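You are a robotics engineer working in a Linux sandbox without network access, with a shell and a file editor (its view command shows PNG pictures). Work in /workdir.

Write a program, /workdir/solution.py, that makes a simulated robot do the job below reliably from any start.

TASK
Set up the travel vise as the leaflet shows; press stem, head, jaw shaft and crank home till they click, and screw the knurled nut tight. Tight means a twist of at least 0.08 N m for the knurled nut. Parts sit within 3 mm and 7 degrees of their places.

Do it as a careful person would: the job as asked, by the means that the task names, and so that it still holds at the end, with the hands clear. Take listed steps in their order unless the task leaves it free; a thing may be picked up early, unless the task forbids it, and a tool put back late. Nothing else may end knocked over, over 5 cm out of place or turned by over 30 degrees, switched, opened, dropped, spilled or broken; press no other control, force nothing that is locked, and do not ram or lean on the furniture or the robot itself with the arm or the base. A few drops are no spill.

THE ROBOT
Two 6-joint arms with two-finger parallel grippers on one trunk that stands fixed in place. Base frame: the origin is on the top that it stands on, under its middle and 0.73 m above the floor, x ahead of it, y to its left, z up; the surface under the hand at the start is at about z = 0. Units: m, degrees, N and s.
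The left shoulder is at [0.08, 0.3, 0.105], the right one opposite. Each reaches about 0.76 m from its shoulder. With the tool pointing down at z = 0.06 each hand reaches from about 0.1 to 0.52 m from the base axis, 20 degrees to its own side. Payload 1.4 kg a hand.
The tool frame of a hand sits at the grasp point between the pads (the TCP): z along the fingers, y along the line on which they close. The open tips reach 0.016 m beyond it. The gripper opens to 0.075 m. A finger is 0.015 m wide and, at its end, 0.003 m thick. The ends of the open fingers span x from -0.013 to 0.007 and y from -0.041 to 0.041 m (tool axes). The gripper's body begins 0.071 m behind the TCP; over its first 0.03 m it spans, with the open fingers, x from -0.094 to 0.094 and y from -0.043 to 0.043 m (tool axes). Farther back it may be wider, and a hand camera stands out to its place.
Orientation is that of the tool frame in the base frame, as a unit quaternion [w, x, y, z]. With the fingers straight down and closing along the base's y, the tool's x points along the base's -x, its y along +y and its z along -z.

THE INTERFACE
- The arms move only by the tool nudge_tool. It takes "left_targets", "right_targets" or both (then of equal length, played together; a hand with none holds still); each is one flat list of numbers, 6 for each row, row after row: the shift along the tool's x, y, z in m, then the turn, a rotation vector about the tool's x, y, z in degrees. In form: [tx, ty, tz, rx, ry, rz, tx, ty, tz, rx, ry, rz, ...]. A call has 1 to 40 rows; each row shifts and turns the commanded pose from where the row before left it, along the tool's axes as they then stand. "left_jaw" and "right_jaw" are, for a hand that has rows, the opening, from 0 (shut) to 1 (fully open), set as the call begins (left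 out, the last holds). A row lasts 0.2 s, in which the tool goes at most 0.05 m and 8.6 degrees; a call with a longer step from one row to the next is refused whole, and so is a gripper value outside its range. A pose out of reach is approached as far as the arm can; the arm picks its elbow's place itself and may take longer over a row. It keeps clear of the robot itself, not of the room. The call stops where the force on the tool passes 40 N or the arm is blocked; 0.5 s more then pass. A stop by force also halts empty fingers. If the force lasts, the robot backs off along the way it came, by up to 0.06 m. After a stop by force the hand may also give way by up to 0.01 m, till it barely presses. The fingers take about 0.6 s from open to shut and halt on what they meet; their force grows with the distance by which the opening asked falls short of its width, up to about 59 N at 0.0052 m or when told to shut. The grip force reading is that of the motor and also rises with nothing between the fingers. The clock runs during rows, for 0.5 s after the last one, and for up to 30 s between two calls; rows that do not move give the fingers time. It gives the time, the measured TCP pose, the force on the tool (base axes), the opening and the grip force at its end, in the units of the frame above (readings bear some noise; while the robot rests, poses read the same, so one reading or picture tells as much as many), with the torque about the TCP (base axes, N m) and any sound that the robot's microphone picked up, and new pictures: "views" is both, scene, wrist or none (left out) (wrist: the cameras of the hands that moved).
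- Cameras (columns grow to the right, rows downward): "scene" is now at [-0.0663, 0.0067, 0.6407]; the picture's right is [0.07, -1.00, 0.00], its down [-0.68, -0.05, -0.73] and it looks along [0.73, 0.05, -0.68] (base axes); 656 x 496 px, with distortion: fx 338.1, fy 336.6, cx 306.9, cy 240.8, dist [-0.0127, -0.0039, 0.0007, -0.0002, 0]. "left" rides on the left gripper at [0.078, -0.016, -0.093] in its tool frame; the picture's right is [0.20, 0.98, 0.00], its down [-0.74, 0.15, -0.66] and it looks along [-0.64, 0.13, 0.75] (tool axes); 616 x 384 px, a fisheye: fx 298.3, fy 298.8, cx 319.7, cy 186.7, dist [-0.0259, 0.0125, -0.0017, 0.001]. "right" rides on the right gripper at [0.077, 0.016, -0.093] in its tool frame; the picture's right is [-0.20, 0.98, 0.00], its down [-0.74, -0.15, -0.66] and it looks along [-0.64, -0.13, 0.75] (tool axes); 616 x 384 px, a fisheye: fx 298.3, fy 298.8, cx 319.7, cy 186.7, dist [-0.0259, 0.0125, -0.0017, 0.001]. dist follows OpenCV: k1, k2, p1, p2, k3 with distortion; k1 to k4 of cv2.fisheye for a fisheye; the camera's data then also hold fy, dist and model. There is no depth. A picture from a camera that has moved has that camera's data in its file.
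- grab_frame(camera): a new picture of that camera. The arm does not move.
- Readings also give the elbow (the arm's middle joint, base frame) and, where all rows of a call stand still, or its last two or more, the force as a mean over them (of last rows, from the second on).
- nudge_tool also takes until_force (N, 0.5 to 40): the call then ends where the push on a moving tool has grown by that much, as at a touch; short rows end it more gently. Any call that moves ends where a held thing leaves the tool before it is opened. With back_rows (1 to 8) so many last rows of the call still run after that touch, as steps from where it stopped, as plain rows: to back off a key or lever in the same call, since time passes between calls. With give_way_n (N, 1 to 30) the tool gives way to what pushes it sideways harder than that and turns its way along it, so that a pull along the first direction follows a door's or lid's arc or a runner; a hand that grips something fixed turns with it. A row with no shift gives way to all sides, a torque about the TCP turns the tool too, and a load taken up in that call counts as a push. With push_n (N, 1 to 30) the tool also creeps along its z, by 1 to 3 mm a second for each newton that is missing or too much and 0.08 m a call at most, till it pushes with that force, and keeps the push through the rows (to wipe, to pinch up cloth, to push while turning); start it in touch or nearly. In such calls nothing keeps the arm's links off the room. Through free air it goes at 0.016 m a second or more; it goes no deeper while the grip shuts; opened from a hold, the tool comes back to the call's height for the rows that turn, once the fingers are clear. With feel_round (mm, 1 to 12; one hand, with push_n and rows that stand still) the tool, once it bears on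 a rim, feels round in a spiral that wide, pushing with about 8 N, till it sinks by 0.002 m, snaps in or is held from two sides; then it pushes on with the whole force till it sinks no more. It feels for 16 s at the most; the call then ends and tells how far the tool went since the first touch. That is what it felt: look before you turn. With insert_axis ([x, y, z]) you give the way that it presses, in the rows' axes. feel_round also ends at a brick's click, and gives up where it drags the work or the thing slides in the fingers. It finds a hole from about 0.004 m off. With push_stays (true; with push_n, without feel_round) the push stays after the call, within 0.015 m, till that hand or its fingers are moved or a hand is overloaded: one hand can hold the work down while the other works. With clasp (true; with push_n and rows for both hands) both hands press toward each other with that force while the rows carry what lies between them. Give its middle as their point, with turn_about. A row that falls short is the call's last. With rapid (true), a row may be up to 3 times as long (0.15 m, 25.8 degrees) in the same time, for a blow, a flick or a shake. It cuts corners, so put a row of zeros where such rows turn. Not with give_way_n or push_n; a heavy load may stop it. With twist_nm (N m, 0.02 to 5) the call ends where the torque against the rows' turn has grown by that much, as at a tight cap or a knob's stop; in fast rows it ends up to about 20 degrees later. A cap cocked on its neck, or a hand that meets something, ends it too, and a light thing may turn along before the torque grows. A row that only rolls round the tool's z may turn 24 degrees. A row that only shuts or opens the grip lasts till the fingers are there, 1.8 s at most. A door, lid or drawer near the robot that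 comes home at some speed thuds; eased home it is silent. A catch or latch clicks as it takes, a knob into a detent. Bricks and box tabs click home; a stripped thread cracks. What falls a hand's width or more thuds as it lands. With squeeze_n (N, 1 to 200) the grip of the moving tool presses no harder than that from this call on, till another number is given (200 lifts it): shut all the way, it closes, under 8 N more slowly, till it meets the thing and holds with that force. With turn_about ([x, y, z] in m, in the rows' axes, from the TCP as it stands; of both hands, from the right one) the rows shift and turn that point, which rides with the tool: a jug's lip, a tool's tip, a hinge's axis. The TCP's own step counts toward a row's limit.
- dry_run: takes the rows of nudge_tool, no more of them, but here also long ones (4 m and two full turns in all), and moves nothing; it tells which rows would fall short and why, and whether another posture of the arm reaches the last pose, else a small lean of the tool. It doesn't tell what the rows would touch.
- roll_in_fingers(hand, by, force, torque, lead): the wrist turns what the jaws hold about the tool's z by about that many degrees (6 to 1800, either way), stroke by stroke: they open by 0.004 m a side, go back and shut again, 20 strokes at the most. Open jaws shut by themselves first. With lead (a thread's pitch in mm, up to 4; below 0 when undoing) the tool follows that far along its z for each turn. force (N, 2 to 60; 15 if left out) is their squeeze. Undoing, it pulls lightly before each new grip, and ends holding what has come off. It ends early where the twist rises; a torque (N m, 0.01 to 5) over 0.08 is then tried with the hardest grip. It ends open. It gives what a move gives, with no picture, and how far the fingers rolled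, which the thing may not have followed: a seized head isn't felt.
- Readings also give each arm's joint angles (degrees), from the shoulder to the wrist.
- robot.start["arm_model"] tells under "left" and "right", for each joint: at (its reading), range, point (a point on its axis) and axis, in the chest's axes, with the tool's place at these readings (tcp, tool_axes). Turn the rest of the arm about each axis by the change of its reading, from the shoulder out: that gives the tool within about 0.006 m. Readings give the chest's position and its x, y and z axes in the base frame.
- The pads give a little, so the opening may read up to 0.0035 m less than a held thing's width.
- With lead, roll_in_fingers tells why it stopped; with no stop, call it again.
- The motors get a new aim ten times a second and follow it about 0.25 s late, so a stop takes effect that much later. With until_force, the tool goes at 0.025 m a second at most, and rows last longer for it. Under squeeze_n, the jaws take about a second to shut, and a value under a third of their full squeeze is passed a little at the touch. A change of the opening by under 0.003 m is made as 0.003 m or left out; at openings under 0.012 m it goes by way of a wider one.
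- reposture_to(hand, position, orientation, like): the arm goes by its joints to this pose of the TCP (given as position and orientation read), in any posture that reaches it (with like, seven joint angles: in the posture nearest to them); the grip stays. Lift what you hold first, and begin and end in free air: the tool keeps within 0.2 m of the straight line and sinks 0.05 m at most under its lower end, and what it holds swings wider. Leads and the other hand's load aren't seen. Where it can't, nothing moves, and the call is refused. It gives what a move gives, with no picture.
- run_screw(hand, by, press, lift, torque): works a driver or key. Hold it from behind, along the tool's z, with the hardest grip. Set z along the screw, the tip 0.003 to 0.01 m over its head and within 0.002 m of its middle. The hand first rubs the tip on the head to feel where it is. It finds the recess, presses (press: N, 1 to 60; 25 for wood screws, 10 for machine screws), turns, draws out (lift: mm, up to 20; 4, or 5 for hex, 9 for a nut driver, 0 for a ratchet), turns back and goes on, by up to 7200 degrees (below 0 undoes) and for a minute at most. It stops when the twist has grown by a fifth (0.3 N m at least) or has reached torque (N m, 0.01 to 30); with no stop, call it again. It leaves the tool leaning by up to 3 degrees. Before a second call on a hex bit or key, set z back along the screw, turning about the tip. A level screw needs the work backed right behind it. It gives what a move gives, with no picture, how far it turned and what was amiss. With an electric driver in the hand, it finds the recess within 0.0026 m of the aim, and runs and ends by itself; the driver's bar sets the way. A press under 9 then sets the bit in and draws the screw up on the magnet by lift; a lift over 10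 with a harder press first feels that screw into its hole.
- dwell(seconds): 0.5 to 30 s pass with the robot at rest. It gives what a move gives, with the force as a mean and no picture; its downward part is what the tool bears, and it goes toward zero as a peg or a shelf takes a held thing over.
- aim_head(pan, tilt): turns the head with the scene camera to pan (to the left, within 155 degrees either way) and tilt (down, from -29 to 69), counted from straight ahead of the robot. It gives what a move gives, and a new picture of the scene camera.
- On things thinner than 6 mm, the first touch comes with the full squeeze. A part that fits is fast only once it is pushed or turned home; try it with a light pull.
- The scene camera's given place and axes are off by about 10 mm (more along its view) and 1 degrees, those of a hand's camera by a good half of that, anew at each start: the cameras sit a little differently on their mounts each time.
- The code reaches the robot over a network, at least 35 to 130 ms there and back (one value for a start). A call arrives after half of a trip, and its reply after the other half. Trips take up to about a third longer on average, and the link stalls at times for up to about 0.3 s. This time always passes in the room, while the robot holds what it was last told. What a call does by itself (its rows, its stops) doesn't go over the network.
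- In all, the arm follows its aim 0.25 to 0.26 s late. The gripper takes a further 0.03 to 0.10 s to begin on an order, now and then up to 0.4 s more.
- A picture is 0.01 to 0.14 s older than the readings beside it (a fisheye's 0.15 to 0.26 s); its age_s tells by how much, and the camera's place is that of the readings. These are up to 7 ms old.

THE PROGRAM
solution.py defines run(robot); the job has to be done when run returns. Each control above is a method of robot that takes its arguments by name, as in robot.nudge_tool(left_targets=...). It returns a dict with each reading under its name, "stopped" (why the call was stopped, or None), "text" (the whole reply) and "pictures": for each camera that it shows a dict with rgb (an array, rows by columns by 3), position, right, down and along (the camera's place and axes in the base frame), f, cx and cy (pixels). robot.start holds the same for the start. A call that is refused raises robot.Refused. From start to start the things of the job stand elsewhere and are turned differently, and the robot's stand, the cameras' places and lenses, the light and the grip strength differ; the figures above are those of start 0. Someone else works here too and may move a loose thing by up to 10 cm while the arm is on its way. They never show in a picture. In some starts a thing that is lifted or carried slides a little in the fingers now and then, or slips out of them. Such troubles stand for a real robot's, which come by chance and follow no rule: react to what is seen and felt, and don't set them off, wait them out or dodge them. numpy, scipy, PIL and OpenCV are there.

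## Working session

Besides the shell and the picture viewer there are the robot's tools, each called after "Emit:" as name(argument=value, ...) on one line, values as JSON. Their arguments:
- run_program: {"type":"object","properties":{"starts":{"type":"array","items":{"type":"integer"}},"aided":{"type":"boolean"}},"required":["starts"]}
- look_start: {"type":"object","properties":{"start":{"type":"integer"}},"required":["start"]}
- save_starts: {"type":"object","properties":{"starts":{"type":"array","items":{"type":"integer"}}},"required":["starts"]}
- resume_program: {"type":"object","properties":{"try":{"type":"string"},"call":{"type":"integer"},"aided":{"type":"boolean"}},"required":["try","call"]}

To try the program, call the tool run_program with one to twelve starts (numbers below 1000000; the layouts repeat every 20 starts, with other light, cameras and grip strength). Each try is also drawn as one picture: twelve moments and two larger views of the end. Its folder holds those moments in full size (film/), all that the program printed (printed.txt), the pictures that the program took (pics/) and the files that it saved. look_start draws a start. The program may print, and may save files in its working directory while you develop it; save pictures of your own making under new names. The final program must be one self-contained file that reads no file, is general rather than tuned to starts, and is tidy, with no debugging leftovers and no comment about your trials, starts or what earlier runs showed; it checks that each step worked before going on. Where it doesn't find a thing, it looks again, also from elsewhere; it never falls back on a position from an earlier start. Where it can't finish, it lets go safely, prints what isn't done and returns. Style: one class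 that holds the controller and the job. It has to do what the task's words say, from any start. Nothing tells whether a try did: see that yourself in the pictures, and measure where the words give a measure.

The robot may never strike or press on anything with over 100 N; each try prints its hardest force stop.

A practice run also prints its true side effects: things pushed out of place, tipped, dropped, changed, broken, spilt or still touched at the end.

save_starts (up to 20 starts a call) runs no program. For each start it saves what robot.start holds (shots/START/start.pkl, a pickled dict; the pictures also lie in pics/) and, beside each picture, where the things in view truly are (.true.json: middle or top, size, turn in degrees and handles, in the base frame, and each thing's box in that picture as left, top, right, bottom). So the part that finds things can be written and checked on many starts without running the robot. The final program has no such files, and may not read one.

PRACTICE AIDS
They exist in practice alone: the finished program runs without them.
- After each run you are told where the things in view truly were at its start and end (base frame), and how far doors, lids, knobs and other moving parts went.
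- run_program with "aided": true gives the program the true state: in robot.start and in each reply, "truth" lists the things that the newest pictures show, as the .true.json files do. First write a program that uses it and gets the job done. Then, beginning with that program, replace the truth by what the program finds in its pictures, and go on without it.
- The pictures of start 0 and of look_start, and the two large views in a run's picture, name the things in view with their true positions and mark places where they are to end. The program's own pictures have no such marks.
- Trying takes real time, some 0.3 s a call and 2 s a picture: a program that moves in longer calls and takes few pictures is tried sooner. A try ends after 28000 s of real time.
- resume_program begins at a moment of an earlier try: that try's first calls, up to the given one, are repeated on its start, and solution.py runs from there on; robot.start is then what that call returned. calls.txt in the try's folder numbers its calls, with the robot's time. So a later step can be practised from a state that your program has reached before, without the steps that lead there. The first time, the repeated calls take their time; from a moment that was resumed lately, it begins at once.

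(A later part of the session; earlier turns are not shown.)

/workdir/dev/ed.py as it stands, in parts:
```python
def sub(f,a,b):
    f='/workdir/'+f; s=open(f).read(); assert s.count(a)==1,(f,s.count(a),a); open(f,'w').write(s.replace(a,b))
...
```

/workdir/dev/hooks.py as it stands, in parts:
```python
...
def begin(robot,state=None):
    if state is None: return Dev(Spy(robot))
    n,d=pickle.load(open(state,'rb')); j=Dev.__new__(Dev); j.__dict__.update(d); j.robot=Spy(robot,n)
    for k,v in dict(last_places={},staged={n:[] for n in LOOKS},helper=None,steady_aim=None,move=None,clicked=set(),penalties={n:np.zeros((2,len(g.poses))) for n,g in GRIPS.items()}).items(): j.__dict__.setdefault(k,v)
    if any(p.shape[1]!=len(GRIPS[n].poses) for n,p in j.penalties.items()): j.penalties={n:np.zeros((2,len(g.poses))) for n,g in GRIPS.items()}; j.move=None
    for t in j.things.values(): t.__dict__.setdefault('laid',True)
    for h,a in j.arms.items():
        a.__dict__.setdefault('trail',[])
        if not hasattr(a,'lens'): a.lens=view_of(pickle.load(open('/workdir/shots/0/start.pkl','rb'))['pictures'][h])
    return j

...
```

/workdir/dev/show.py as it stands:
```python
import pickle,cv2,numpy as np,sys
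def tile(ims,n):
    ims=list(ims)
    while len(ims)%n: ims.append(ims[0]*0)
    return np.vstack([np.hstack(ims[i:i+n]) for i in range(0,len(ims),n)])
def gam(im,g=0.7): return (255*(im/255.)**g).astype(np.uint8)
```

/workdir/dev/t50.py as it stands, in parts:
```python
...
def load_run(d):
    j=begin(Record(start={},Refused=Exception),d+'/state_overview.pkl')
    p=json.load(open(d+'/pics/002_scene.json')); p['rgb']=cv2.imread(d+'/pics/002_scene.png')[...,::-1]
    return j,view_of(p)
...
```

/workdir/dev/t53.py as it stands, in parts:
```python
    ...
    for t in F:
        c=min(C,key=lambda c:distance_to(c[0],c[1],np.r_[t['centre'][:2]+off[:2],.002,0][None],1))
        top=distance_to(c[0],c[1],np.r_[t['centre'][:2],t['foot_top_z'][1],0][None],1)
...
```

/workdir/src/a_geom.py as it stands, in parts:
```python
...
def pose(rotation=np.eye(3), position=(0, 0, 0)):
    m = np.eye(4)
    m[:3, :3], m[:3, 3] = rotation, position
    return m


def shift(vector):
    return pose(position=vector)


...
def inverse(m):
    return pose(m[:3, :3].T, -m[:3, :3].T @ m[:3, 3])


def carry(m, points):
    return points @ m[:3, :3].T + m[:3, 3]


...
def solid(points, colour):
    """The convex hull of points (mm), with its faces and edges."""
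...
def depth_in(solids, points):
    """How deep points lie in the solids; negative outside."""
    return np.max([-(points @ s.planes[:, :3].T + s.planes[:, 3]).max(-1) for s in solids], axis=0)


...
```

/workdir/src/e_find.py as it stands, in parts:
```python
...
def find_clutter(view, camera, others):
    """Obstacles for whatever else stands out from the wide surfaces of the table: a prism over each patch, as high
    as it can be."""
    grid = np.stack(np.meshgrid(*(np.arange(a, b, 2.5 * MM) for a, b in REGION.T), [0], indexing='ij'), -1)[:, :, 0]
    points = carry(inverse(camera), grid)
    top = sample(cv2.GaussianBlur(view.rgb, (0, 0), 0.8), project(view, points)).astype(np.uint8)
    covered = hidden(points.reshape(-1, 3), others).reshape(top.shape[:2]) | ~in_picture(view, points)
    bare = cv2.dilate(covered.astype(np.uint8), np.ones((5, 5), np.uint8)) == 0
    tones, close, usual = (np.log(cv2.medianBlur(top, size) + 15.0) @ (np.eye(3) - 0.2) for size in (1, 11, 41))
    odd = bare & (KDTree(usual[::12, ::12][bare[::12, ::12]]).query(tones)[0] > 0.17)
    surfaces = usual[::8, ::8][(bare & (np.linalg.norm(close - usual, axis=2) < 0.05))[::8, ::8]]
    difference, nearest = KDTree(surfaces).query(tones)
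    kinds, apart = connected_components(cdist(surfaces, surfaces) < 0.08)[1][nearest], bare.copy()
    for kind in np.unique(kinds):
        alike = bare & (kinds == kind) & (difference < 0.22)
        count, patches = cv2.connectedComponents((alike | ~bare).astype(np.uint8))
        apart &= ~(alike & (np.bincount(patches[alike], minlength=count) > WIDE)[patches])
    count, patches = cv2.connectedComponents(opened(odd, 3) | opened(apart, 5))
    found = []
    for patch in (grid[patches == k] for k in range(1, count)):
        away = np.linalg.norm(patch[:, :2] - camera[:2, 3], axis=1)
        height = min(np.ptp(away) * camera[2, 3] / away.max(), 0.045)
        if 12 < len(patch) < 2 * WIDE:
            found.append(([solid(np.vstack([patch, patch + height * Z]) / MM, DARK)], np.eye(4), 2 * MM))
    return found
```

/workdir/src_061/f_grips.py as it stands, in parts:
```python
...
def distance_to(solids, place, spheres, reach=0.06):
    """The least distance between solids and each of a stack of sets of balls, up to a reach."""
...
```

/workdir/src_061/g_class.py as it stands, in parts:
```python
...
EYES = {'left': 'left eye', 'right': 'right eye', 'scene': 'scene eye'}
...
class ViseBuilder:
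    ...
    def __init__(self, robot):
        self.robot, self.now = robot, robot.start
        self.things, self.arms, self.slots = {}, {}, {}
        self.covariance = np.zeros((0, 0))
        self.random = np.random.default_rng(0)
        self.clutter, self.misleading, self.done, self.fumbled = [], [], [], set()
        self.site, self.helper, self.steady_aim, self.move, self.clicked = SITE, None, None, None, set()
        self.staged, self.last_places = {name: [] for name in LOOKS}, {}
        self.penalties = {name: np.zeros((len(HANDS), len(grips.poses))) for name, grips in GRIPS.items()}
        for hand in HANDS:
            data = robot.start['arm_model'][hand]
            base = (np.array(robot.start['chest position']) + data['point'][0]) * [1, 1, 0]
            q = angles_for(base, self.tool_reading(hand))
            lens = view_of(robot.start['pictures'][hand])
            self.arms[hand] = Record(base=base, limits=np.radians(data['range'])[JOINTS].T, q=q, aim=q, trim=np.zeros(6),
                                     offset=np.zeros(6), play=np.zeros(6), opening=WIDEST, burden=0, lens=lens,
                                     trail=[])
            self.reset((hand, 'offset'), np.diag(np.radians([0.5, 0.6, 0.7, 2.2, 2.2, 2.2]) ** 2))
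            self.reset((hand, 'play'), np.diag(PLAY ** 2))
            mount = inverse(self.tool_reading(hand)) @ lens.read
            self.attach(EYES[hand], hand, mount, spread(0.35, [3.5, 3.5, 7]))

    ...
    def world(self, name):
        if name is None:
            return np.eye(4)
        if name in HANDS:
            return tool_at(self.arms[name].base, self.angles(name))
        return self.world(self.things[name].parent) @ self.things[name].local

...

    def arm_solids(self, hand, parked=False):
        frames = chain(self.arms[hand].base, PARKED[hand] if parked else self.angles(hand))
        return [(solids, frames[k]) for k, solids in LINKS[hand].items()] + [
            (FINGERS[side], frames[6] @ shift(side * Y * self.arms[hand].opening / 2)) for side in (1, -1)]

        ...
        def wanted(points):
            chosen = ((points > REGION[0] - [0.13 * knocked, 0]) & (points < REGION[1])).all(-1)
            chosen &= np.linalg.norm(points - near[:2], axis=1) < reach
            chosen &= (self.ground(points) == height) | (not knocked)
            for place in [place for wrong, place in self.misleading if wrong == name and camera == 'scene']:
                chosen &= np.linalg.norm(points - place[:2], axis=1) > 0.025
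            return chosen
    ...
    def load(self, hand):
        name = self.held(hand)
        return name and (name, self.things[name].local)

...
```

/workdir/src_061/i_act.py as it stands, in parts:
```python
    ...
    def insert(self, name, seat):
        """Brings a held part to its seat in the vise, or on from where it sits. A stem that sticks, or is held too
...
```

```bash
cd /workdir && sed -i 's/\[None\],1)/[None],1.0)/g' dev/t53.py && python dev/t53.py
```

```text
off 56 min [-18.36 -23.87   0.     0.  ] med [ 0.68 -3.6   0.    0.  ] max [18.45 24.88  0.    0.  ]
sun gear 53 min [41. 45. -0. 34.] med [41. 45. -0. 34.] max [41. 45. 20. 34.]
planet gear 162 min [12.   36.74 -0.   34.  ] med [12.   42.32 -0.   34.  ] max [12.  45.  31.3 34. ]
crank knob 50 min [20.   23.94 -0.   15.  ] med [20.   29.21  5.   15.  ] max [20.   33.44 30.57 15.  ]
crank arm 53 min [18. 45. -0. 56.] med [18. 45. -0. 56.] max [18. 45. 13. 56.]
pin cap 42 min [12.   13.77 -0.   14.  ] med [12.   19.2  10.96 14.  ] max [12.   45.   26.16 14.  ]
gear base 6 min [ 36.  45.  -0. 121.] med [ 36.  45.  -0. 121.] max [ 36.  45.  -0. 121.]
planet carrier 3 min [ 8. 45. -0. 70.] med [ 8. 45. -0. 70.] max [ 8.   45.    3.48 70.  ]
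ring gear 3 min [ 11.  45.  -0. 112.] med [ 11.  45.  -0. 112.] max [ 11.  45.  -0. 112.]
```

```bash
cd /workdir && cat > dev/t54.py <<'E'
"""error of the scene camera on the table, early and late"""
import sys; sys.path.insert(0,'/workdir/dev')
from t50 import *
for d in sorted(glob.glob('/workdir/runs/*/state_overview.pkl'))[-24:]:
    d=os.path.dirname(d); s=int(d.split('start')[1])
    j,view=load_run(d); cam=j.world(EYES['scene'])
    T=[t for t in json.load(open(f'/workdir/shots/{s%20}/pics/000_scene.true.json'))['things']]
    own={n:t for n in LOOKS for t in T if t['name']==TRUE[n] and n in j.things}
    sights={n:carry(inverse(cam),carry(j.world(n),MODELS[n].middle)) for n in own}
    out=[]
    for tag in('overview','set_pedestal','sleeve','head','nut'):
        try: k=begin(Record(start={},Refused=Exception),d+f'/state_{tag}.pkl')
        except Exception: continue
        e=k.world(EYES['scene']); errs=[]
        for n,p in sights.items():
            r=e[:3,:3]@p; h=own[n]['centre'][2]; errs.append((e[:3,3]+r*(h-e[2,3])/r[2]-own[n]['centre'])[:2])
        out.append(str(np.round(np.median(errs,0)*1000)))
    print(os.path.basename(d),*out)
E
python dev/t54.py
```

```text
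054_start48 [-4. -3.] [-2.  2.] [-3.  3.] [-4.  5.] [-4.  7.]
054_start49 [-7. -1.]
054_start50 [ 8. 14.] [3. 4.] [5. 2.] [ 8. 12.] [ 8. 10.]
054_start51 [18. -2.] [ 0. -4.] [-2. -1.] [-5.  2.]
054_start52 [8. 2.] [1. 1.] [-1. -0.] [-1. -1.]
054_start53 [ 4. -6.] [9. 0.] [ 8. -4.] [ 5. -8.] [ 5. -6.]
054_start54 [-5. -0.] [-3.  3.] [-1.  2.] [-1.  0.] [-1.  1.]
054_start55 [-7. 17.] [-6.  6.] [-6.  0.] [-10.  -4.] [-8. -6.]
054_start56 [11.  5.] [ 6. -0.]
054_start57 [-6. -4.] [ 1. -3.] [ 1. -3.] [ 1. -3.] [ 2. -3.]
054_start58 [-14. -19.] [ 2. -9.] [ 3. -4.] [ 3. -4.] [ 4. -4.]
054_start59 [ -3. -23.] [ 2. -0.] [ 1. -6.] [-2. -8.] [-1. -8.]
062_start100 [  1. -21.] [ 2. -5.] [-5.  0.] [-6. -0.] [-7.  0.]
062_start101 [14.  9.] [14.  3.] [13.  1.] [12.  2.] [9. 2.]
062_start112 [  1. -19.] [ 0. -4.] [ 1. -3.] [-1. -0.] [0. 0.]
062_start113 [ 11. -23.] [ 11. -23.] [  0. -11.] [  2. -13.] [ 5. -9.]
062_start114 [ -7. -22.] [-3. -1.] [-0.  0.] [-0.  1.] [-1.  1.]
062_start115 [  2. -10.] [-3. -3.] [-2. -3.] [-8. -5.] [-7. -6.]
062_start116 [  6. -11.] [ 4. -4.] [ 6. -3.] [ 4. -7.] [ 3. -7.]
062_start117 [-7.  3.] [2. 0.] [ 3. -1.] [ 2. -4.] [ 2. -4.]
062_start118 [-17.   9.] [-1.  5.] [-1.  4.] [-2. -1.] [ 0. -2.]
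062_start119 [ -6. -12.] [-7. -4.] [-3. -4.] [-2. -7.] [-2. -7.]
062_start121 [ -1. -12.] [9. 0.] [8. 5.] [8. 4.] [9. 4.]
062_start141 [-14.  10.] [8. 3.] [8. 6.] [7. 4.] [8. 5.]
```

```bash
cd /workdir && grep -n "clutter" src/*.py dev/hooks.py
```

```text
src/e_find.py:131:def find_clutter(view, camera, others):
src/g_class.py:22:        self.clutter, self.misleading, self.done, self.fumbled = [], [], [], set()
src/g_class.py:268:            self.clutter = [item for item in self.clutter if (depth_in(item[0], spots) > 0).mean() < 0.15]
src/g_class.py:290:        self.clutter = find_clutter(view, self.world(EYES['scene']), self.screens('scene'))
src/g_class.py:448:        arm, obstacles, load = self.arms[hand], self.obstacles(hand) + self.clutter, self.load(hand)
src/h_plan.py:28:        obstacles, options = self.obstacles(hand) + self.clutter, [(np.inf, None)] * 8
src/h_plan.py:61:        solids += [item[:2] for item in self.clutter] + keep_site_free * [(WORK_ROOM, self.site)]
src/h_plan.py:85:        obstacles = self.obstacles(hand, (name, other_hand(hand))) + self.clutter + list(more)
src/h_plan.py:189:        self.clutter = [item for item in self.clutter if distance_to(*item[:2], spheres) > 0.03]
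src/i_act.py:278:        arm, obstacles = self.arms[hand], self.obstacles(hand, (other_hand(hand),)) + self.clutter
```

```bash
cd /workdir && python - <<'E'
import sys,re; sys.path.insert(0,'dev')
from ed import *
sub('src/e_find.py','''    """Obstacles for whatever else stands out from the wide surfaces of the table: a prism over each patch, as high
    as it can be."""''','''    """Whatever else stands out from the wide surfaces of the table: for each patch a prism about its middle, as high
    as it can be, and the ray on which the camera sees that middle."""''')
sub('src/e_find.py','''        height = min(np.ptp(away) * camera[2, 3] / away.max(), 0.045)
''','''        height, middle = min(np.ptp(away) * camera[2, 3] / away.max(), 0.045), patch.mean(0)
''')
sub('src/e_find.py','''            found.append(([solid(np.vstack([patch, patch + height * Z]) / MM, DARK)], np.eye(4), 2 * MM))
''','''            prism = solid((np.vstack([patch, patch + height * Z]) - middle) / MM, DARK)
            found.append(Record(solids=[prism], ray=carry(inverse(camera), middle)))
''')
sub('src/g_class.py','self.clutter, self.misleading, self.done, self.fumbled = [], [], [], set()','self.patches, self.misleading, self.done, self.fumbled = [], [], [], set()')
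sub('src/g_class.py','''            self.clutter = [item for item in self.clutter if (depth_in(item[0], spots) > 0).mean() < 0.15]
''','''            self.keep_clutter(lambda solids, place: (depth_in(solids, spots - place[:3, 3]) > 0).mean() < 0.15)
''')
sub('src/g_class.py',"self.clutter = find_clutter(","self.patches = find_clutter(")
sub('src/h_plan.py','''        self.clutter = [item for item in self.clutter if distance_to(*item[:2], spheres) > 0.03]
''','''        self.keep_clutter(lambda solids, place: distance_to(solids, place, spheres) > 0.03)
''')
for f in ('src/g_class.py','src/h_plan.py','src/i_act.py'):
    s=open(f).read(); s=re.sub(r'self\.clutter\b(?!\()','self.clutter()',s); open(f,'w').write(s)
sub('src/g_class.py','''    def arm_solids(self''','''    def clutter(self):
        """Obstacles for the foreign things. They shift with what is learnt about the scene camera's pose."""
        eye = self.world(EYES['scene'])
        return [(patch.solids, shift(carry(eye, -patch.ray * eye[2, 3] / (patch.ray @ eye[2, :3]))), 2 * MM)
                for patch in self.patches]

    def keep_clutter(self, wanted):
        self.patches = [patch for patch, item in zip(self.patches, self.clutter()) if wanted(*item[:2])]

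    def arm_solids(self''')
sub('dev/hooks.py',"    for t in j.things.values(): t.__dict__.setdefault('laid',True)\n","""    for t in j.things.values(): t.__dict__.setdefault('laid',True)
    if 'clutter' in j.__dict__:
        j.patches=[Record(solids=[solid((c[0][0].corners-c[0][0].middle*[1,1,0])/MM,DARK)],ray=carry(inverse(j.world(EYES['scene'])),c[0][0].middle*[1,1,0])) for c in j.__dict__.pop('clutter')]
""")
E
grep -n "clutter" src/*.py | cut -c1-170
```

```text
src/e_find.py:131:def find_clutter(view, camera, others):
src/g_class.py:174:    def clutter(self):
src/g_class.py:180:    def keep_clutter(self, wanted):
src/g_class.py:181:        self.patches = [patch for patch, item in zip(self.patches, self.clutter()) if wanted(*item[:2])]
src/g_class.py:277:            self.keep_clutter(lambda solids, place: (depth_in(solids, spots - place[:3, 3]) > 0).mean() < 0.15)
src/g_class.py:299:        self.patches = find_clutter(view, self.world(EYES['scene']), self.screens('scene'))
src/g_class.py:457:        arm, obstacles, load = self.arms[hand], self.obstacles(hand) + self.clutter(), self.load(hand)
src/h_plan.py:28:        obstacles, options = self.obstacles(hand) + self.clutter(), [(np.inf, None)] * 8
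src/h_plan.py:61:        solids += [item[:2] for item in self.clutter()] + keep_site_free * [(WORK_ROOM, self.site)]
src/h_plan.py:85:        obstacles = self.obstacles(hand, (name, other_hand(hand))) + self.clutter() + list(more)
src/h_plan.py:189:        self.keep_clutter(lambda solids, place: distance_to(solids, place, spheres) > 0.03)
src/i_act.py:278:        arm, obstacles = self.arms[hand], self.obstacles(hand, (other_hand(hand),)) + self.clutter()
```

```bash
cd /workdir && cat runs/061_start101/printed.txt | head -20; head -260 runs/061_start101/calls.txt | cut -c1-150 | awk 'NR<8 || /jaw|grab|stop/' | head -120
```

```text
trouble: the pedestal could not be taken
the pedestal is in place
the stem is in place
the sleeve is in place
the rest is in place
the screen is in place
the head is in place
trouble: stopped in row 7 (right hand): the held thing left the tool; the commanded pose is now the measured one
the shaft is in place
the crank is in place
the nut is in place
the vise is set up
1 3.4 s nudge_tool
2 4.5 s aim_head
3 21.2 s nudge_tool
4 21.3 s grab_frame
5 25.5 s nudge_tool
6 32.5 s nudge_tool
7 33.3 s nudge_tool
9 34.3 s grab_frame
13 38.0 s grab_frame
15 39.5 s grab_frame
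25 48.4 s grab_frame
28 54.6 s grab_frame
43 67.0 s grab_frame
45 71.5 s grab_frame
49 81.5 s grab_frame
52 91.8 s grab_frame
56 102.8 s grab_frame
59 113.3 s grab_frame
64 125.0 s grab_frame
67 135.4 s grab_frame
72 147.3 s grab_frame
75 157.6 s grab_frame
80 169.6 s grab_frame
83 180.0 s grab_frame
87 191.0 s grab_frame
90 201.3 s grab_frame
95 213.1 s grab_frame
100 217.2 s grab_frame
105 228.4 s grab_frame
110 232.6 s grab_frame
113 234.6 s grab_frame
123 244.6 s grab_frame
128 249.5 s grab_frame
140 259.5 s grab_frame
142 262.7 s grab_frame
144 264.5 s grab_frame
148 269.3 s grab_frame
150 270.4 s grab_frame
155 275.5 s grab_frame
165 295.0 s grab_frame
166 295.2 s grab_frame
173 300.1 s grab_frame
174 300.3 s grab_frame
178 302.8 s grab_frame
179 303.0 s grab_frame
182 304.8 s grab_frame
183 305.0 s grab_frame
205 327.9 s grab_frame
232 358.6 s grab_frame
234 364.3 s grab_frame
238 374.5 s grab_frame
240 375.7 s grab_frame
250 384.8 s grab_frame
254 395.0 s grab_frame
```

```bash
cd /workdir && ls runs/061_start101/pics | grep png | sed -n 4,32p | tr '\n' ' '; python - <<'E'
import cv2,glob,sys; sys.path.insert(0,'dev')
from show import *
fs=sorted(glob.glob('runs/061_start101/pics/*.png'))
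sel=[f for f in fs if 43<=int(f.split('/')[-1][:3])<=113][:16]
ims=[]
for f in sel:
    im=cv2.resize(cv2.imread(f)[::-1,::-1],(400,250)).copy(); cv2.putText(im,f.split('/')[-1],(5,15),0,.5,(0,255,255),1); ims.append(im)
cv2.imwrite('v/a.jpg',tile(ims,4))
E
```

```text
002_scene.png 005_right.png 011_left.png 016_left.png 018_left.png 030_left.png 034_left.png 051_left.png 054_right.png 059_left.png 064_right.png 070_left.png 074_right.png 080_left.png 084_right.png 090_left.png 094_right.png 1000_left.png 100_left.png 1011_right.png 104_right.png 109_left.png 113_right.png 119_left.png 1241_right.png 124_left.png 130_right.png 135_right.png 139_right.png 
```

View /workdir/v/a.jpg

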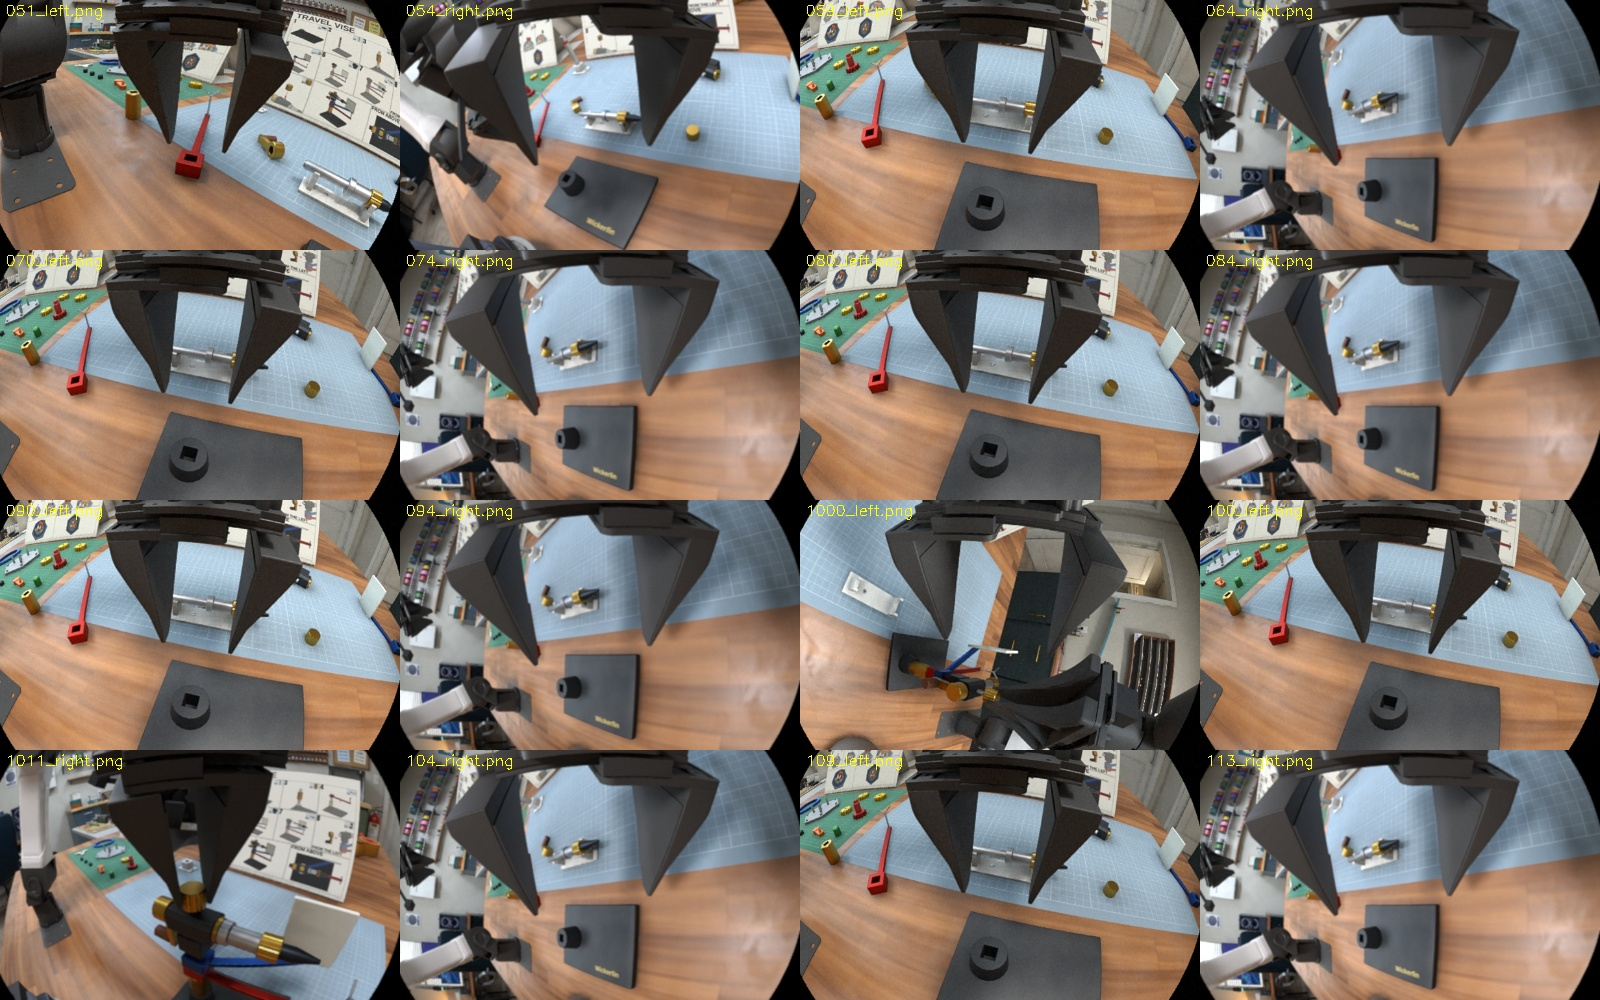

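```bash
cd /workdir && grep -H "checkpoint clear_hands\|checkpoint nut call" runs/05[1-4]*/log.txt runs/062*/log.txt | grep "checkpoint nut" | sed 's/runs.//; s/.log.txt.*offs//' | tee /tmp/offs.txt | tail -40; python - <<'E'
import numpy as np
A=np.array([eval(l.split(' ',1)[1]) for l in open('/tmp/offs.txt')]); print(A.mean(0).round(2)); print(A.std(0).round(2)); print(abs(A).max(0))
E
grep -c MISS runs/062*/log.txt | tr '\n' ' '; grep -h "MISS" runs/062*/log.txt | head -40 | cut -c1-160
```

```text
051_start1 [[2.4, 0.4, 0.2, 0.1, 2.2, -0.5], [0.9, 0.5, -1.1, -2.4, 0.1, -0.9]]
051_start10 [[1.5, 0.7, -0.3, -0.8, 0.8, 0.4], [0.5, 0.8, -1.4, -2.6, -0.1, 4.5]]
051_start11 [[1.3, 0.8, -0.2, 3.7, -1.3, -3.5], [1.1, 0.7, -0.4, 0.5, 0.7, -1.3]]
051_start12 [[0.5, 0.1, 0.8, 0.1, -0.1, -1.1], [-0.4, 0.5, -0.3, 0.6, -0.8, 0.6]]
051_start14 [[-0.4, 0.2, -0.2, 0.3, -1.7, 0.5], [-0.5, 0.8, -0.6, 1.1, 0.2, 2.2]]
051_start16 [[-0.7, -0.1, 0.1, -1.9, 0.5, 0.4], [-2.1, 0.9, -0.6, 2.1, 0.3, 0.3]]
051_start17 [[-0.2, 0.3, -0.3, -0.6, 0.1, -2.5], [-0.2, 0.7, -0.7, 0.9, 1.7, -0.7]]
051_start18 [[0.2, -0.3, 0.6, -1.4, -0.5, -2.5], [0.2, 0.2, -0.4, -0.6, 1.2, -1.8]]
051_start19 [[-1.9, 0.1, -0.4, -0.3, -1.9, -0.1], [-1.8, 1.0, -0.3, 3.9, 1.3, 1.1]]
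051_start9 [[0.7, 0.4, -0.1, 2.4, -0.2, 0.3], [0.7, 0.7, -0.6, 1.5, 0.6, -5.4]]
052_start21 [[2.7, 0.3, 0.4, 0.2, 2.4, -0.8], [1.1, 0.6, -1.3, -2.4, 0.3, -0.4]]
052_start22 [[0.3, 0.0, 0.2, -1.4, 0.1, 1.3], [-0.6, 1.1, -1.5, 0.5, -0.6, -1.0]]
052_start23 [[0.0, 0.5, -0.1, -1.2, 0.4, 4.6], [-1.0, 0.7, -1.0, 0.0, -2.3, -0.4]]
052_start25 [[-1.0, 0.3, -0.4, -1.0, -0.5, 2.2], [-1.7, 0.6, -0.3, 1.8, -0.7, 1.5]]
052_start26 [[-0.3, 0.4, -0.3, -0.5, -0.6, 2.2], [-0.5, 1.0, -1.0, 1.1, -0.4, -3.0]]
052_start27 [[0.7, 0.5, 0.1, 2.5, -0.5, -1.2], [-0.1, 1.1, -0.7, 2.1, -0.4, -1.6]]
052_start29 [[0.7, 0.8, -0.6, 2.7, 0.1, 0.7], [0.8, 0.6, -0.7, 1.8, 0.6, -5.4]]
052_start35 [[-0.7, 0.5, 0.1, 0.1, 0.5, 2.3], [-1.2, 1.0, -0.8, 3.5, 0.4, 1.1]]
054_start48 [[2.0, 1.1, -0.0, 3.9, 0.8, 0.7], [1.7, 0.7, -0.8, -0.0, 1.1, -3.1]]
054_start50 [[1.7, 0.4, 0.0, -0.9, 0.7, -0.1], [0.4, 0.8, -1.5, -2.5, -0.2, 4.1]]
054_start53 [[-2.0, 0.3, -0.4, -2.5, -2.3, -2.2], [-2.6, 0.7, -0.1, 1.6, -0.4, 0.2]]
054_start54 [[-0.5, 0.2, -0.3, 0.4, -1.7, 1.0], [-0.4, 0.6, -0.6, 1.2, 0.1, 3.0]]
054_start55 [[-0.9, 0.4, -0.0, 0.4, 0.4, 1.6], [-1.1, 0.8, -0.7, 3.4, 0.4, 1.0]]
054_start57 [[-0.0, 0.2, -0.1, -0.7, 0.2, -2.3], [-0.3, 0.8, -0.8, 0.7, 1.6, -0.5]]
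054_start58 [[-0.0, 0.2, -0.1, -0.9, -0.5, -1.9], [0.0, 0.3, -0.5, -0.4, 1.1, -1.7]]
054_start59 [[-2.1, 0.3, -0.9, -0.0, -2.0, -0.5], [-1.8, 1.0, -0.7, 4.5, 1.5, 1.6]]
062_start100 [[-0.5, 0.6, -0.4, 2.3, -2.8, -1.9], [-0.0, 0.8, -0.9, 2.2, 0.4, -2.3]]
062_start101 [[2.8, 0.5, 0.2, 0.0, 2.6, -0.2], [0.9, 0.4, -0.9, -2.7, 0.2, -0.6]]
062_start112 [[0.6, 0.2, 0.5, 0.1, -0.2, -1.1], [-0.6, 1.0, -1.3, 1.2, -0.6, 0.4]]
062_start113 [[-2.1, 0.3, -0.5, -2.6, -2.4, -2.3], [-2.4, 0.8, -0.1, 1.8, -0.4, -0.1]]
062_start114 [[-0.5, 0.2, -0.3, 0.4, -1.5, 1.7], [-0.3, 0.5, -0.4, 1.1, 0.0, 2.9]]
062_start115 [[-0.8, 0.7, -0.1, 0.3, 0.3, 1.5], [-1.3, 0.8, -0.7, 3.3, 0.4, 1.0]]
062_start116 [[-0.7, 0.2, -0.0, -2.0, 0.6, -0.1], [-1.9, 0.6, -0.3, 2.0, 0.5, 0.4]]
062_start117 [[-0.1, 0.5, -0.5, -0.5, -0.1, -2.5], [-0.3, 0.8, -0.8, 0.8, 1.6, -0.9]]
062_start118 [[0.1, 0.0, 0.5, -1.4, -0.2, -2.2], [0.4, 0.1, -0.3, -0.6, 1.2, -1.4]]
062_start119 [[-2.1, 0.3, -0.5, -0.3, -2.0, 0.2], [-1.8, 0.8, -0.3, 4.0, 1.3, 1.4]]
062_start121 [[2.8, 0.7, -0.1, 0.2, 2.7, 0.0], [0.8, 0.4, -1.2, -2.5, 0.2, -0.3]]
062_start141 [[2.5, 0.6, -0.2, 0.3, 2.3, -0.5], [0.8, 0.3, -1.0, -2.3, 0.2, -0.8]]
[[ 0.16  0.36 -0.09 -0.01 -0.14 -0.22]
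 [-0.38  0.7  -0.73  0.79  0.32 -0.17]]
[[1.39 0.27 0.35 1.51 1.4  1.7 ]
 [1.08 0.24 0.37 1.97 0.82 2.11]]
[[2.8 1.1 0.9 3.9 2.8 4.6]
 [2.6 1.1 1.5 4.5 2.3 5.4]]
runs/062_start100/log.txt:1 runs/062_start101/log.txt:5 runs/062_start112/log.txt:3 runs/062_start113/log.txt:6 runs/062_start114/log.txt:0 runs/062_start115/log.txt:3 runs/062_start116/log.txt:8 runs/062_start117/log.txt:4 runs/062_start118/log.txt:0 runs/062_start119/log.txt:3 runs/062_start121/log.txt:1 runs/062_start141/log.txt:4  look 661 r scre 66; rest 59; head 49; slee 84 MISS ['shaft']
 look 383 l slee 73; pede 72 d7.1,1.2 MISS ['stem']
 look 390 l slee 74; pede 75 d1.5,0.2 MISS ['stem']
 look 920 r shaf 60 d1.5,0.2; scre 68 d0.9,0.3; rest 67; slee 73 d0.6,0.5 MISS ['head']
 look 932 r scre 53 d1.8,0.3; rest 63; shaf 48; slee 80 MISS ['head']
 look 938 r scre 56; rest 62; head 51; slee 79 MISS ['shaft']
 look 1105 r shaf 59 d2.2,0.3; scre 62 d0.9,0.1; rest 61; slee 77 MISS ['head']
 look 1119 r scre 57 d1.4,0.2; rest 59; head 47; slee 82 MISS ['shaft']
 look 1127 r scre 58; rest 60; head 54; slee 83 MISS ['shaft']
 look 88 l  MISS ['stem']
 look 819 r shaf 57 d1.8,0.4; scre 66 d1.1,0.5; rest 67 MISS ['head']
 look 821 r shaf 55 d1.2,0.1; scre 62; rest 68 MISS ['head']
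 look 832 r scre 57 d0.8,0.2; rest 65 d0.5,0.3; stem 49 d0.7,0.2; head 54 d0.8,0.3 MISS ['shaft']
 look 836 r scre 60; rest 65; stem 49; head 54 MISS ['shaft']
 look 892 r  MISS ['nut']
 look 705 r scre 67 d2.2,0.2; rest 65; stem 54; slee 77 MISS ['head']
 look 716 r scre 65 d1.6,0.1; rest 64; stem 50; head 50 d0.7,0.3; slee 81 MISS ['shaft']
 look 724 r scre 64; rest 63; stem 48; head 54; slee 82 MISS ['shaft']
 look 77 r  MISS ['pedestal']
 look 141 r pede 87 d7.5,1.3 MISS ['stem']
 look 145 r pede 88 MISS ['stem']
 look 648 r rest 74 d0.7,0.1; shaf 54 d1.0,0.4; head 63 d3.2,0.3 MISS ['crank']
 look 653 r scre 50; rest 76; shaf 62; head 64 MISS ['crank']
 look 669 r scre 68 d2.5,0.5; rest 59; slee 69 d1.0,0.8 MISS ['head']
 look 683 r scre 55 d0.9,0.2; rest 58; head 57; slee 69 d0.6,0.5 MISS ['shaft']
 look 691 r scre 54; rest 58; head 58; slee 67 MISS ['shaft']
 look 844 r shaf 59 d2.0,0.3; scre 65 d1.5,0.3; rest 62; slee 74 MISS ['head']
 look 846 r shaf 55 d0.8,0.3; scre 56 d0.7,0.3; rest 63; slee 70 MISS ['head']
 look 858 r scre 61; rest 62; slee 75 MISS ['shaft', 'head']
 look 866 r scre 61; rest 63; head 55 d0.9,0.3; slee 71 MISS ['shaft']
 look 756 r scre 58; rest 68; head 59; slee 75 MISS ['shaft']
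 look 813 l pede 78 d1.6,0.3; scre 80 d0.9,0.3; rest 73; cran 81 d0.5,0.4; slee 86 MISS ['head']
 look 817 l pede 80; scre 79; rest 75; cran 82; slee 86 MISS ['head']
 look 7 r  MISS ['rest']
 look 853 r shaf 52 d0.9,0.2; scre 55 d0.9,0.2; rest 63 MISS ['head']
 look 855 r shaf 58 d1.5,0.4; scre 47 d1.7,0.3; rest 59 MISS ['head']
 look 867 r scre 50 d1.0,0.4; rest 58 d0.5,0.3; head 53 d0.7,0.2 MISS ['shaft']
 look 871 r rest 58; head 53 MISS ['screen', 'shaft']
```

```bash
cd /workdir && python - <<'E'
import sys,re; sys.path.insert(0,'dev')
from ed import *
sub('src/g_class.py','np.radians([0.5, 0.6, 0.7, 2.2, 2.2, 2.2])','np.radians([1.4, 0.6, 0.7, 2.2, 2.0, 2.2])')
E
awk 'length>120 {print FILENAME":"FNR": "$0}' src/*.py; cat dev/final.sh dev/full.sh dev/rdrop.sh; python -m pyflakes --version; python -m pycodestyle --version
```

```text
src/b_models.py:63:     shape = model([solid((s.corners + side * Y * opening / 2) / MM, DARK) for side in (1, -1) for s in finger(side)[:2]])
src/e_find.py:98:             inside = hidden(2 * rays, [screen_of(stance.shape.solids, fit.place, 1.5 * fit.place[2, 3] / view.focal[0])])
src/f_grips.py:19:         grid = np.array(list(itertools.product(*(np.linspace(a, b, int((b - a) / step) + 3) for a, b in zip(low, high)))))
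src/f_grips.py:75:     for k, yaw, lean, tilt in itertools.product(range(len(handles)), range(0, 360, 15), range(110, 251, 10), (0, -12, 12)):
src/g_class.py:31:             self.arms[hand] = Record(base=base, limits=np.radians(data['range'])[JOINTS].T, q=q, aim=q, trim=np.zeros(6),
src/g_class.py:288:         rise = {hand: [arm.q, arm.q + np.radians([0, -15, 0, 0, 0, 0]), PARKED[hand]] for hand, arm in self.arms.items()}
src/g_class.py:339:             vise.local = vise.local @ shift(X * (vise.local[:3, 0] @ (carry(self.tool_reading(self.helper), PAD) - before)))
src/h_plan.py:30:             if costs[k] < min(options[7][0], options[0][0] + 3) and self.clearance(hand, q[k:k + 1], WIDEST, obstacles) > 0.02:
src/h_plan.py:71:         places = np.array([shift([x, y, 0]) @ turn(Z, yaw) @ shift(-carry(stance.pose, middle) * [1, 1, 0]) @ stance.pose
src/h_plan.py:111:                       tool=lambda p, k: places[p] @ local[k] - drops[p, k][..., None, None] * np.outer(np.r_[Z, 0], np.r_[0 * Z, 1]))
src/h_plan.py:113:             step.costs[p, h, k] = self.strain(hand, step.tool(p, k)) + 0.5 * self.strain(hand, shift(back) @ step.tool(p, k))
src/i_act.py:66:         hand = self.visit(np.vstack([carry(self.world(fit.parent) @ seat, shape.spots[::25]) for seat in seats]), None, 0.2)
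src/i_act.py:200:         """Makes the grips less welcome that are turned like the one that a move failed in, or close on the same place."""
src/i_act.py:283:         places, costs = np.tile(places, (12, 1, 1)), np.tile(costs, 12) + np.linalg.norm(leans, axis=1) / 8 + drops / 0.01
src/i_act.py:429:             holder = [(solids, shift(depth * way) @ place, margin) for solids, place in self.arm_solids(other_hand(hand))
src/i_act.py:519:             rooms = self.clearance(hand, angles_for(self.arms[hand].base, tools), 0.028, self.obstacles(hand, self.done))
src/i_act.py:529:         self.drive({hand: [self.pushing(hand, self.holding('nut', seat @ turn(-Z, a), depth), -force * Z) for a in angles]})
#!/bin/bash
# builds the stand-alone program
cd /workdir; cat src/[a-z]_*.py > solution.py; python -m py_compile solution.py && wc -l solution.py
#!/bin/bash
cat > /workdir/solution.py <<'F'
import sys; sys.path.insert(0,'/workdir/dev')
from hooks import *
def run(robot):
    try: begin(robot).build()
    except Exception:
        import traceback; log(traceback.format_exc())
F
#!/bin/bash
# rdrop.sh K SEED: K random forced drops a start
cat > /workdir/solution.py <<G
import sys; sys.path.insert(0,'/workdir/dev')
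from hooks import *
def run(robot):
    s=int(os.getcwd().split('start')[-1]); r=np.random.default_rng(s); names=['pedestal',*FITS]
    j=begin(robot); j.drops={names[(s*$1+k)%9]:[r.uniform(.3,1)] for k in range($1)}; log('drops',j.drops)
    j.build()
G
python3.13: No module named pyflakes
python3.13: No module named pycodestyle
```

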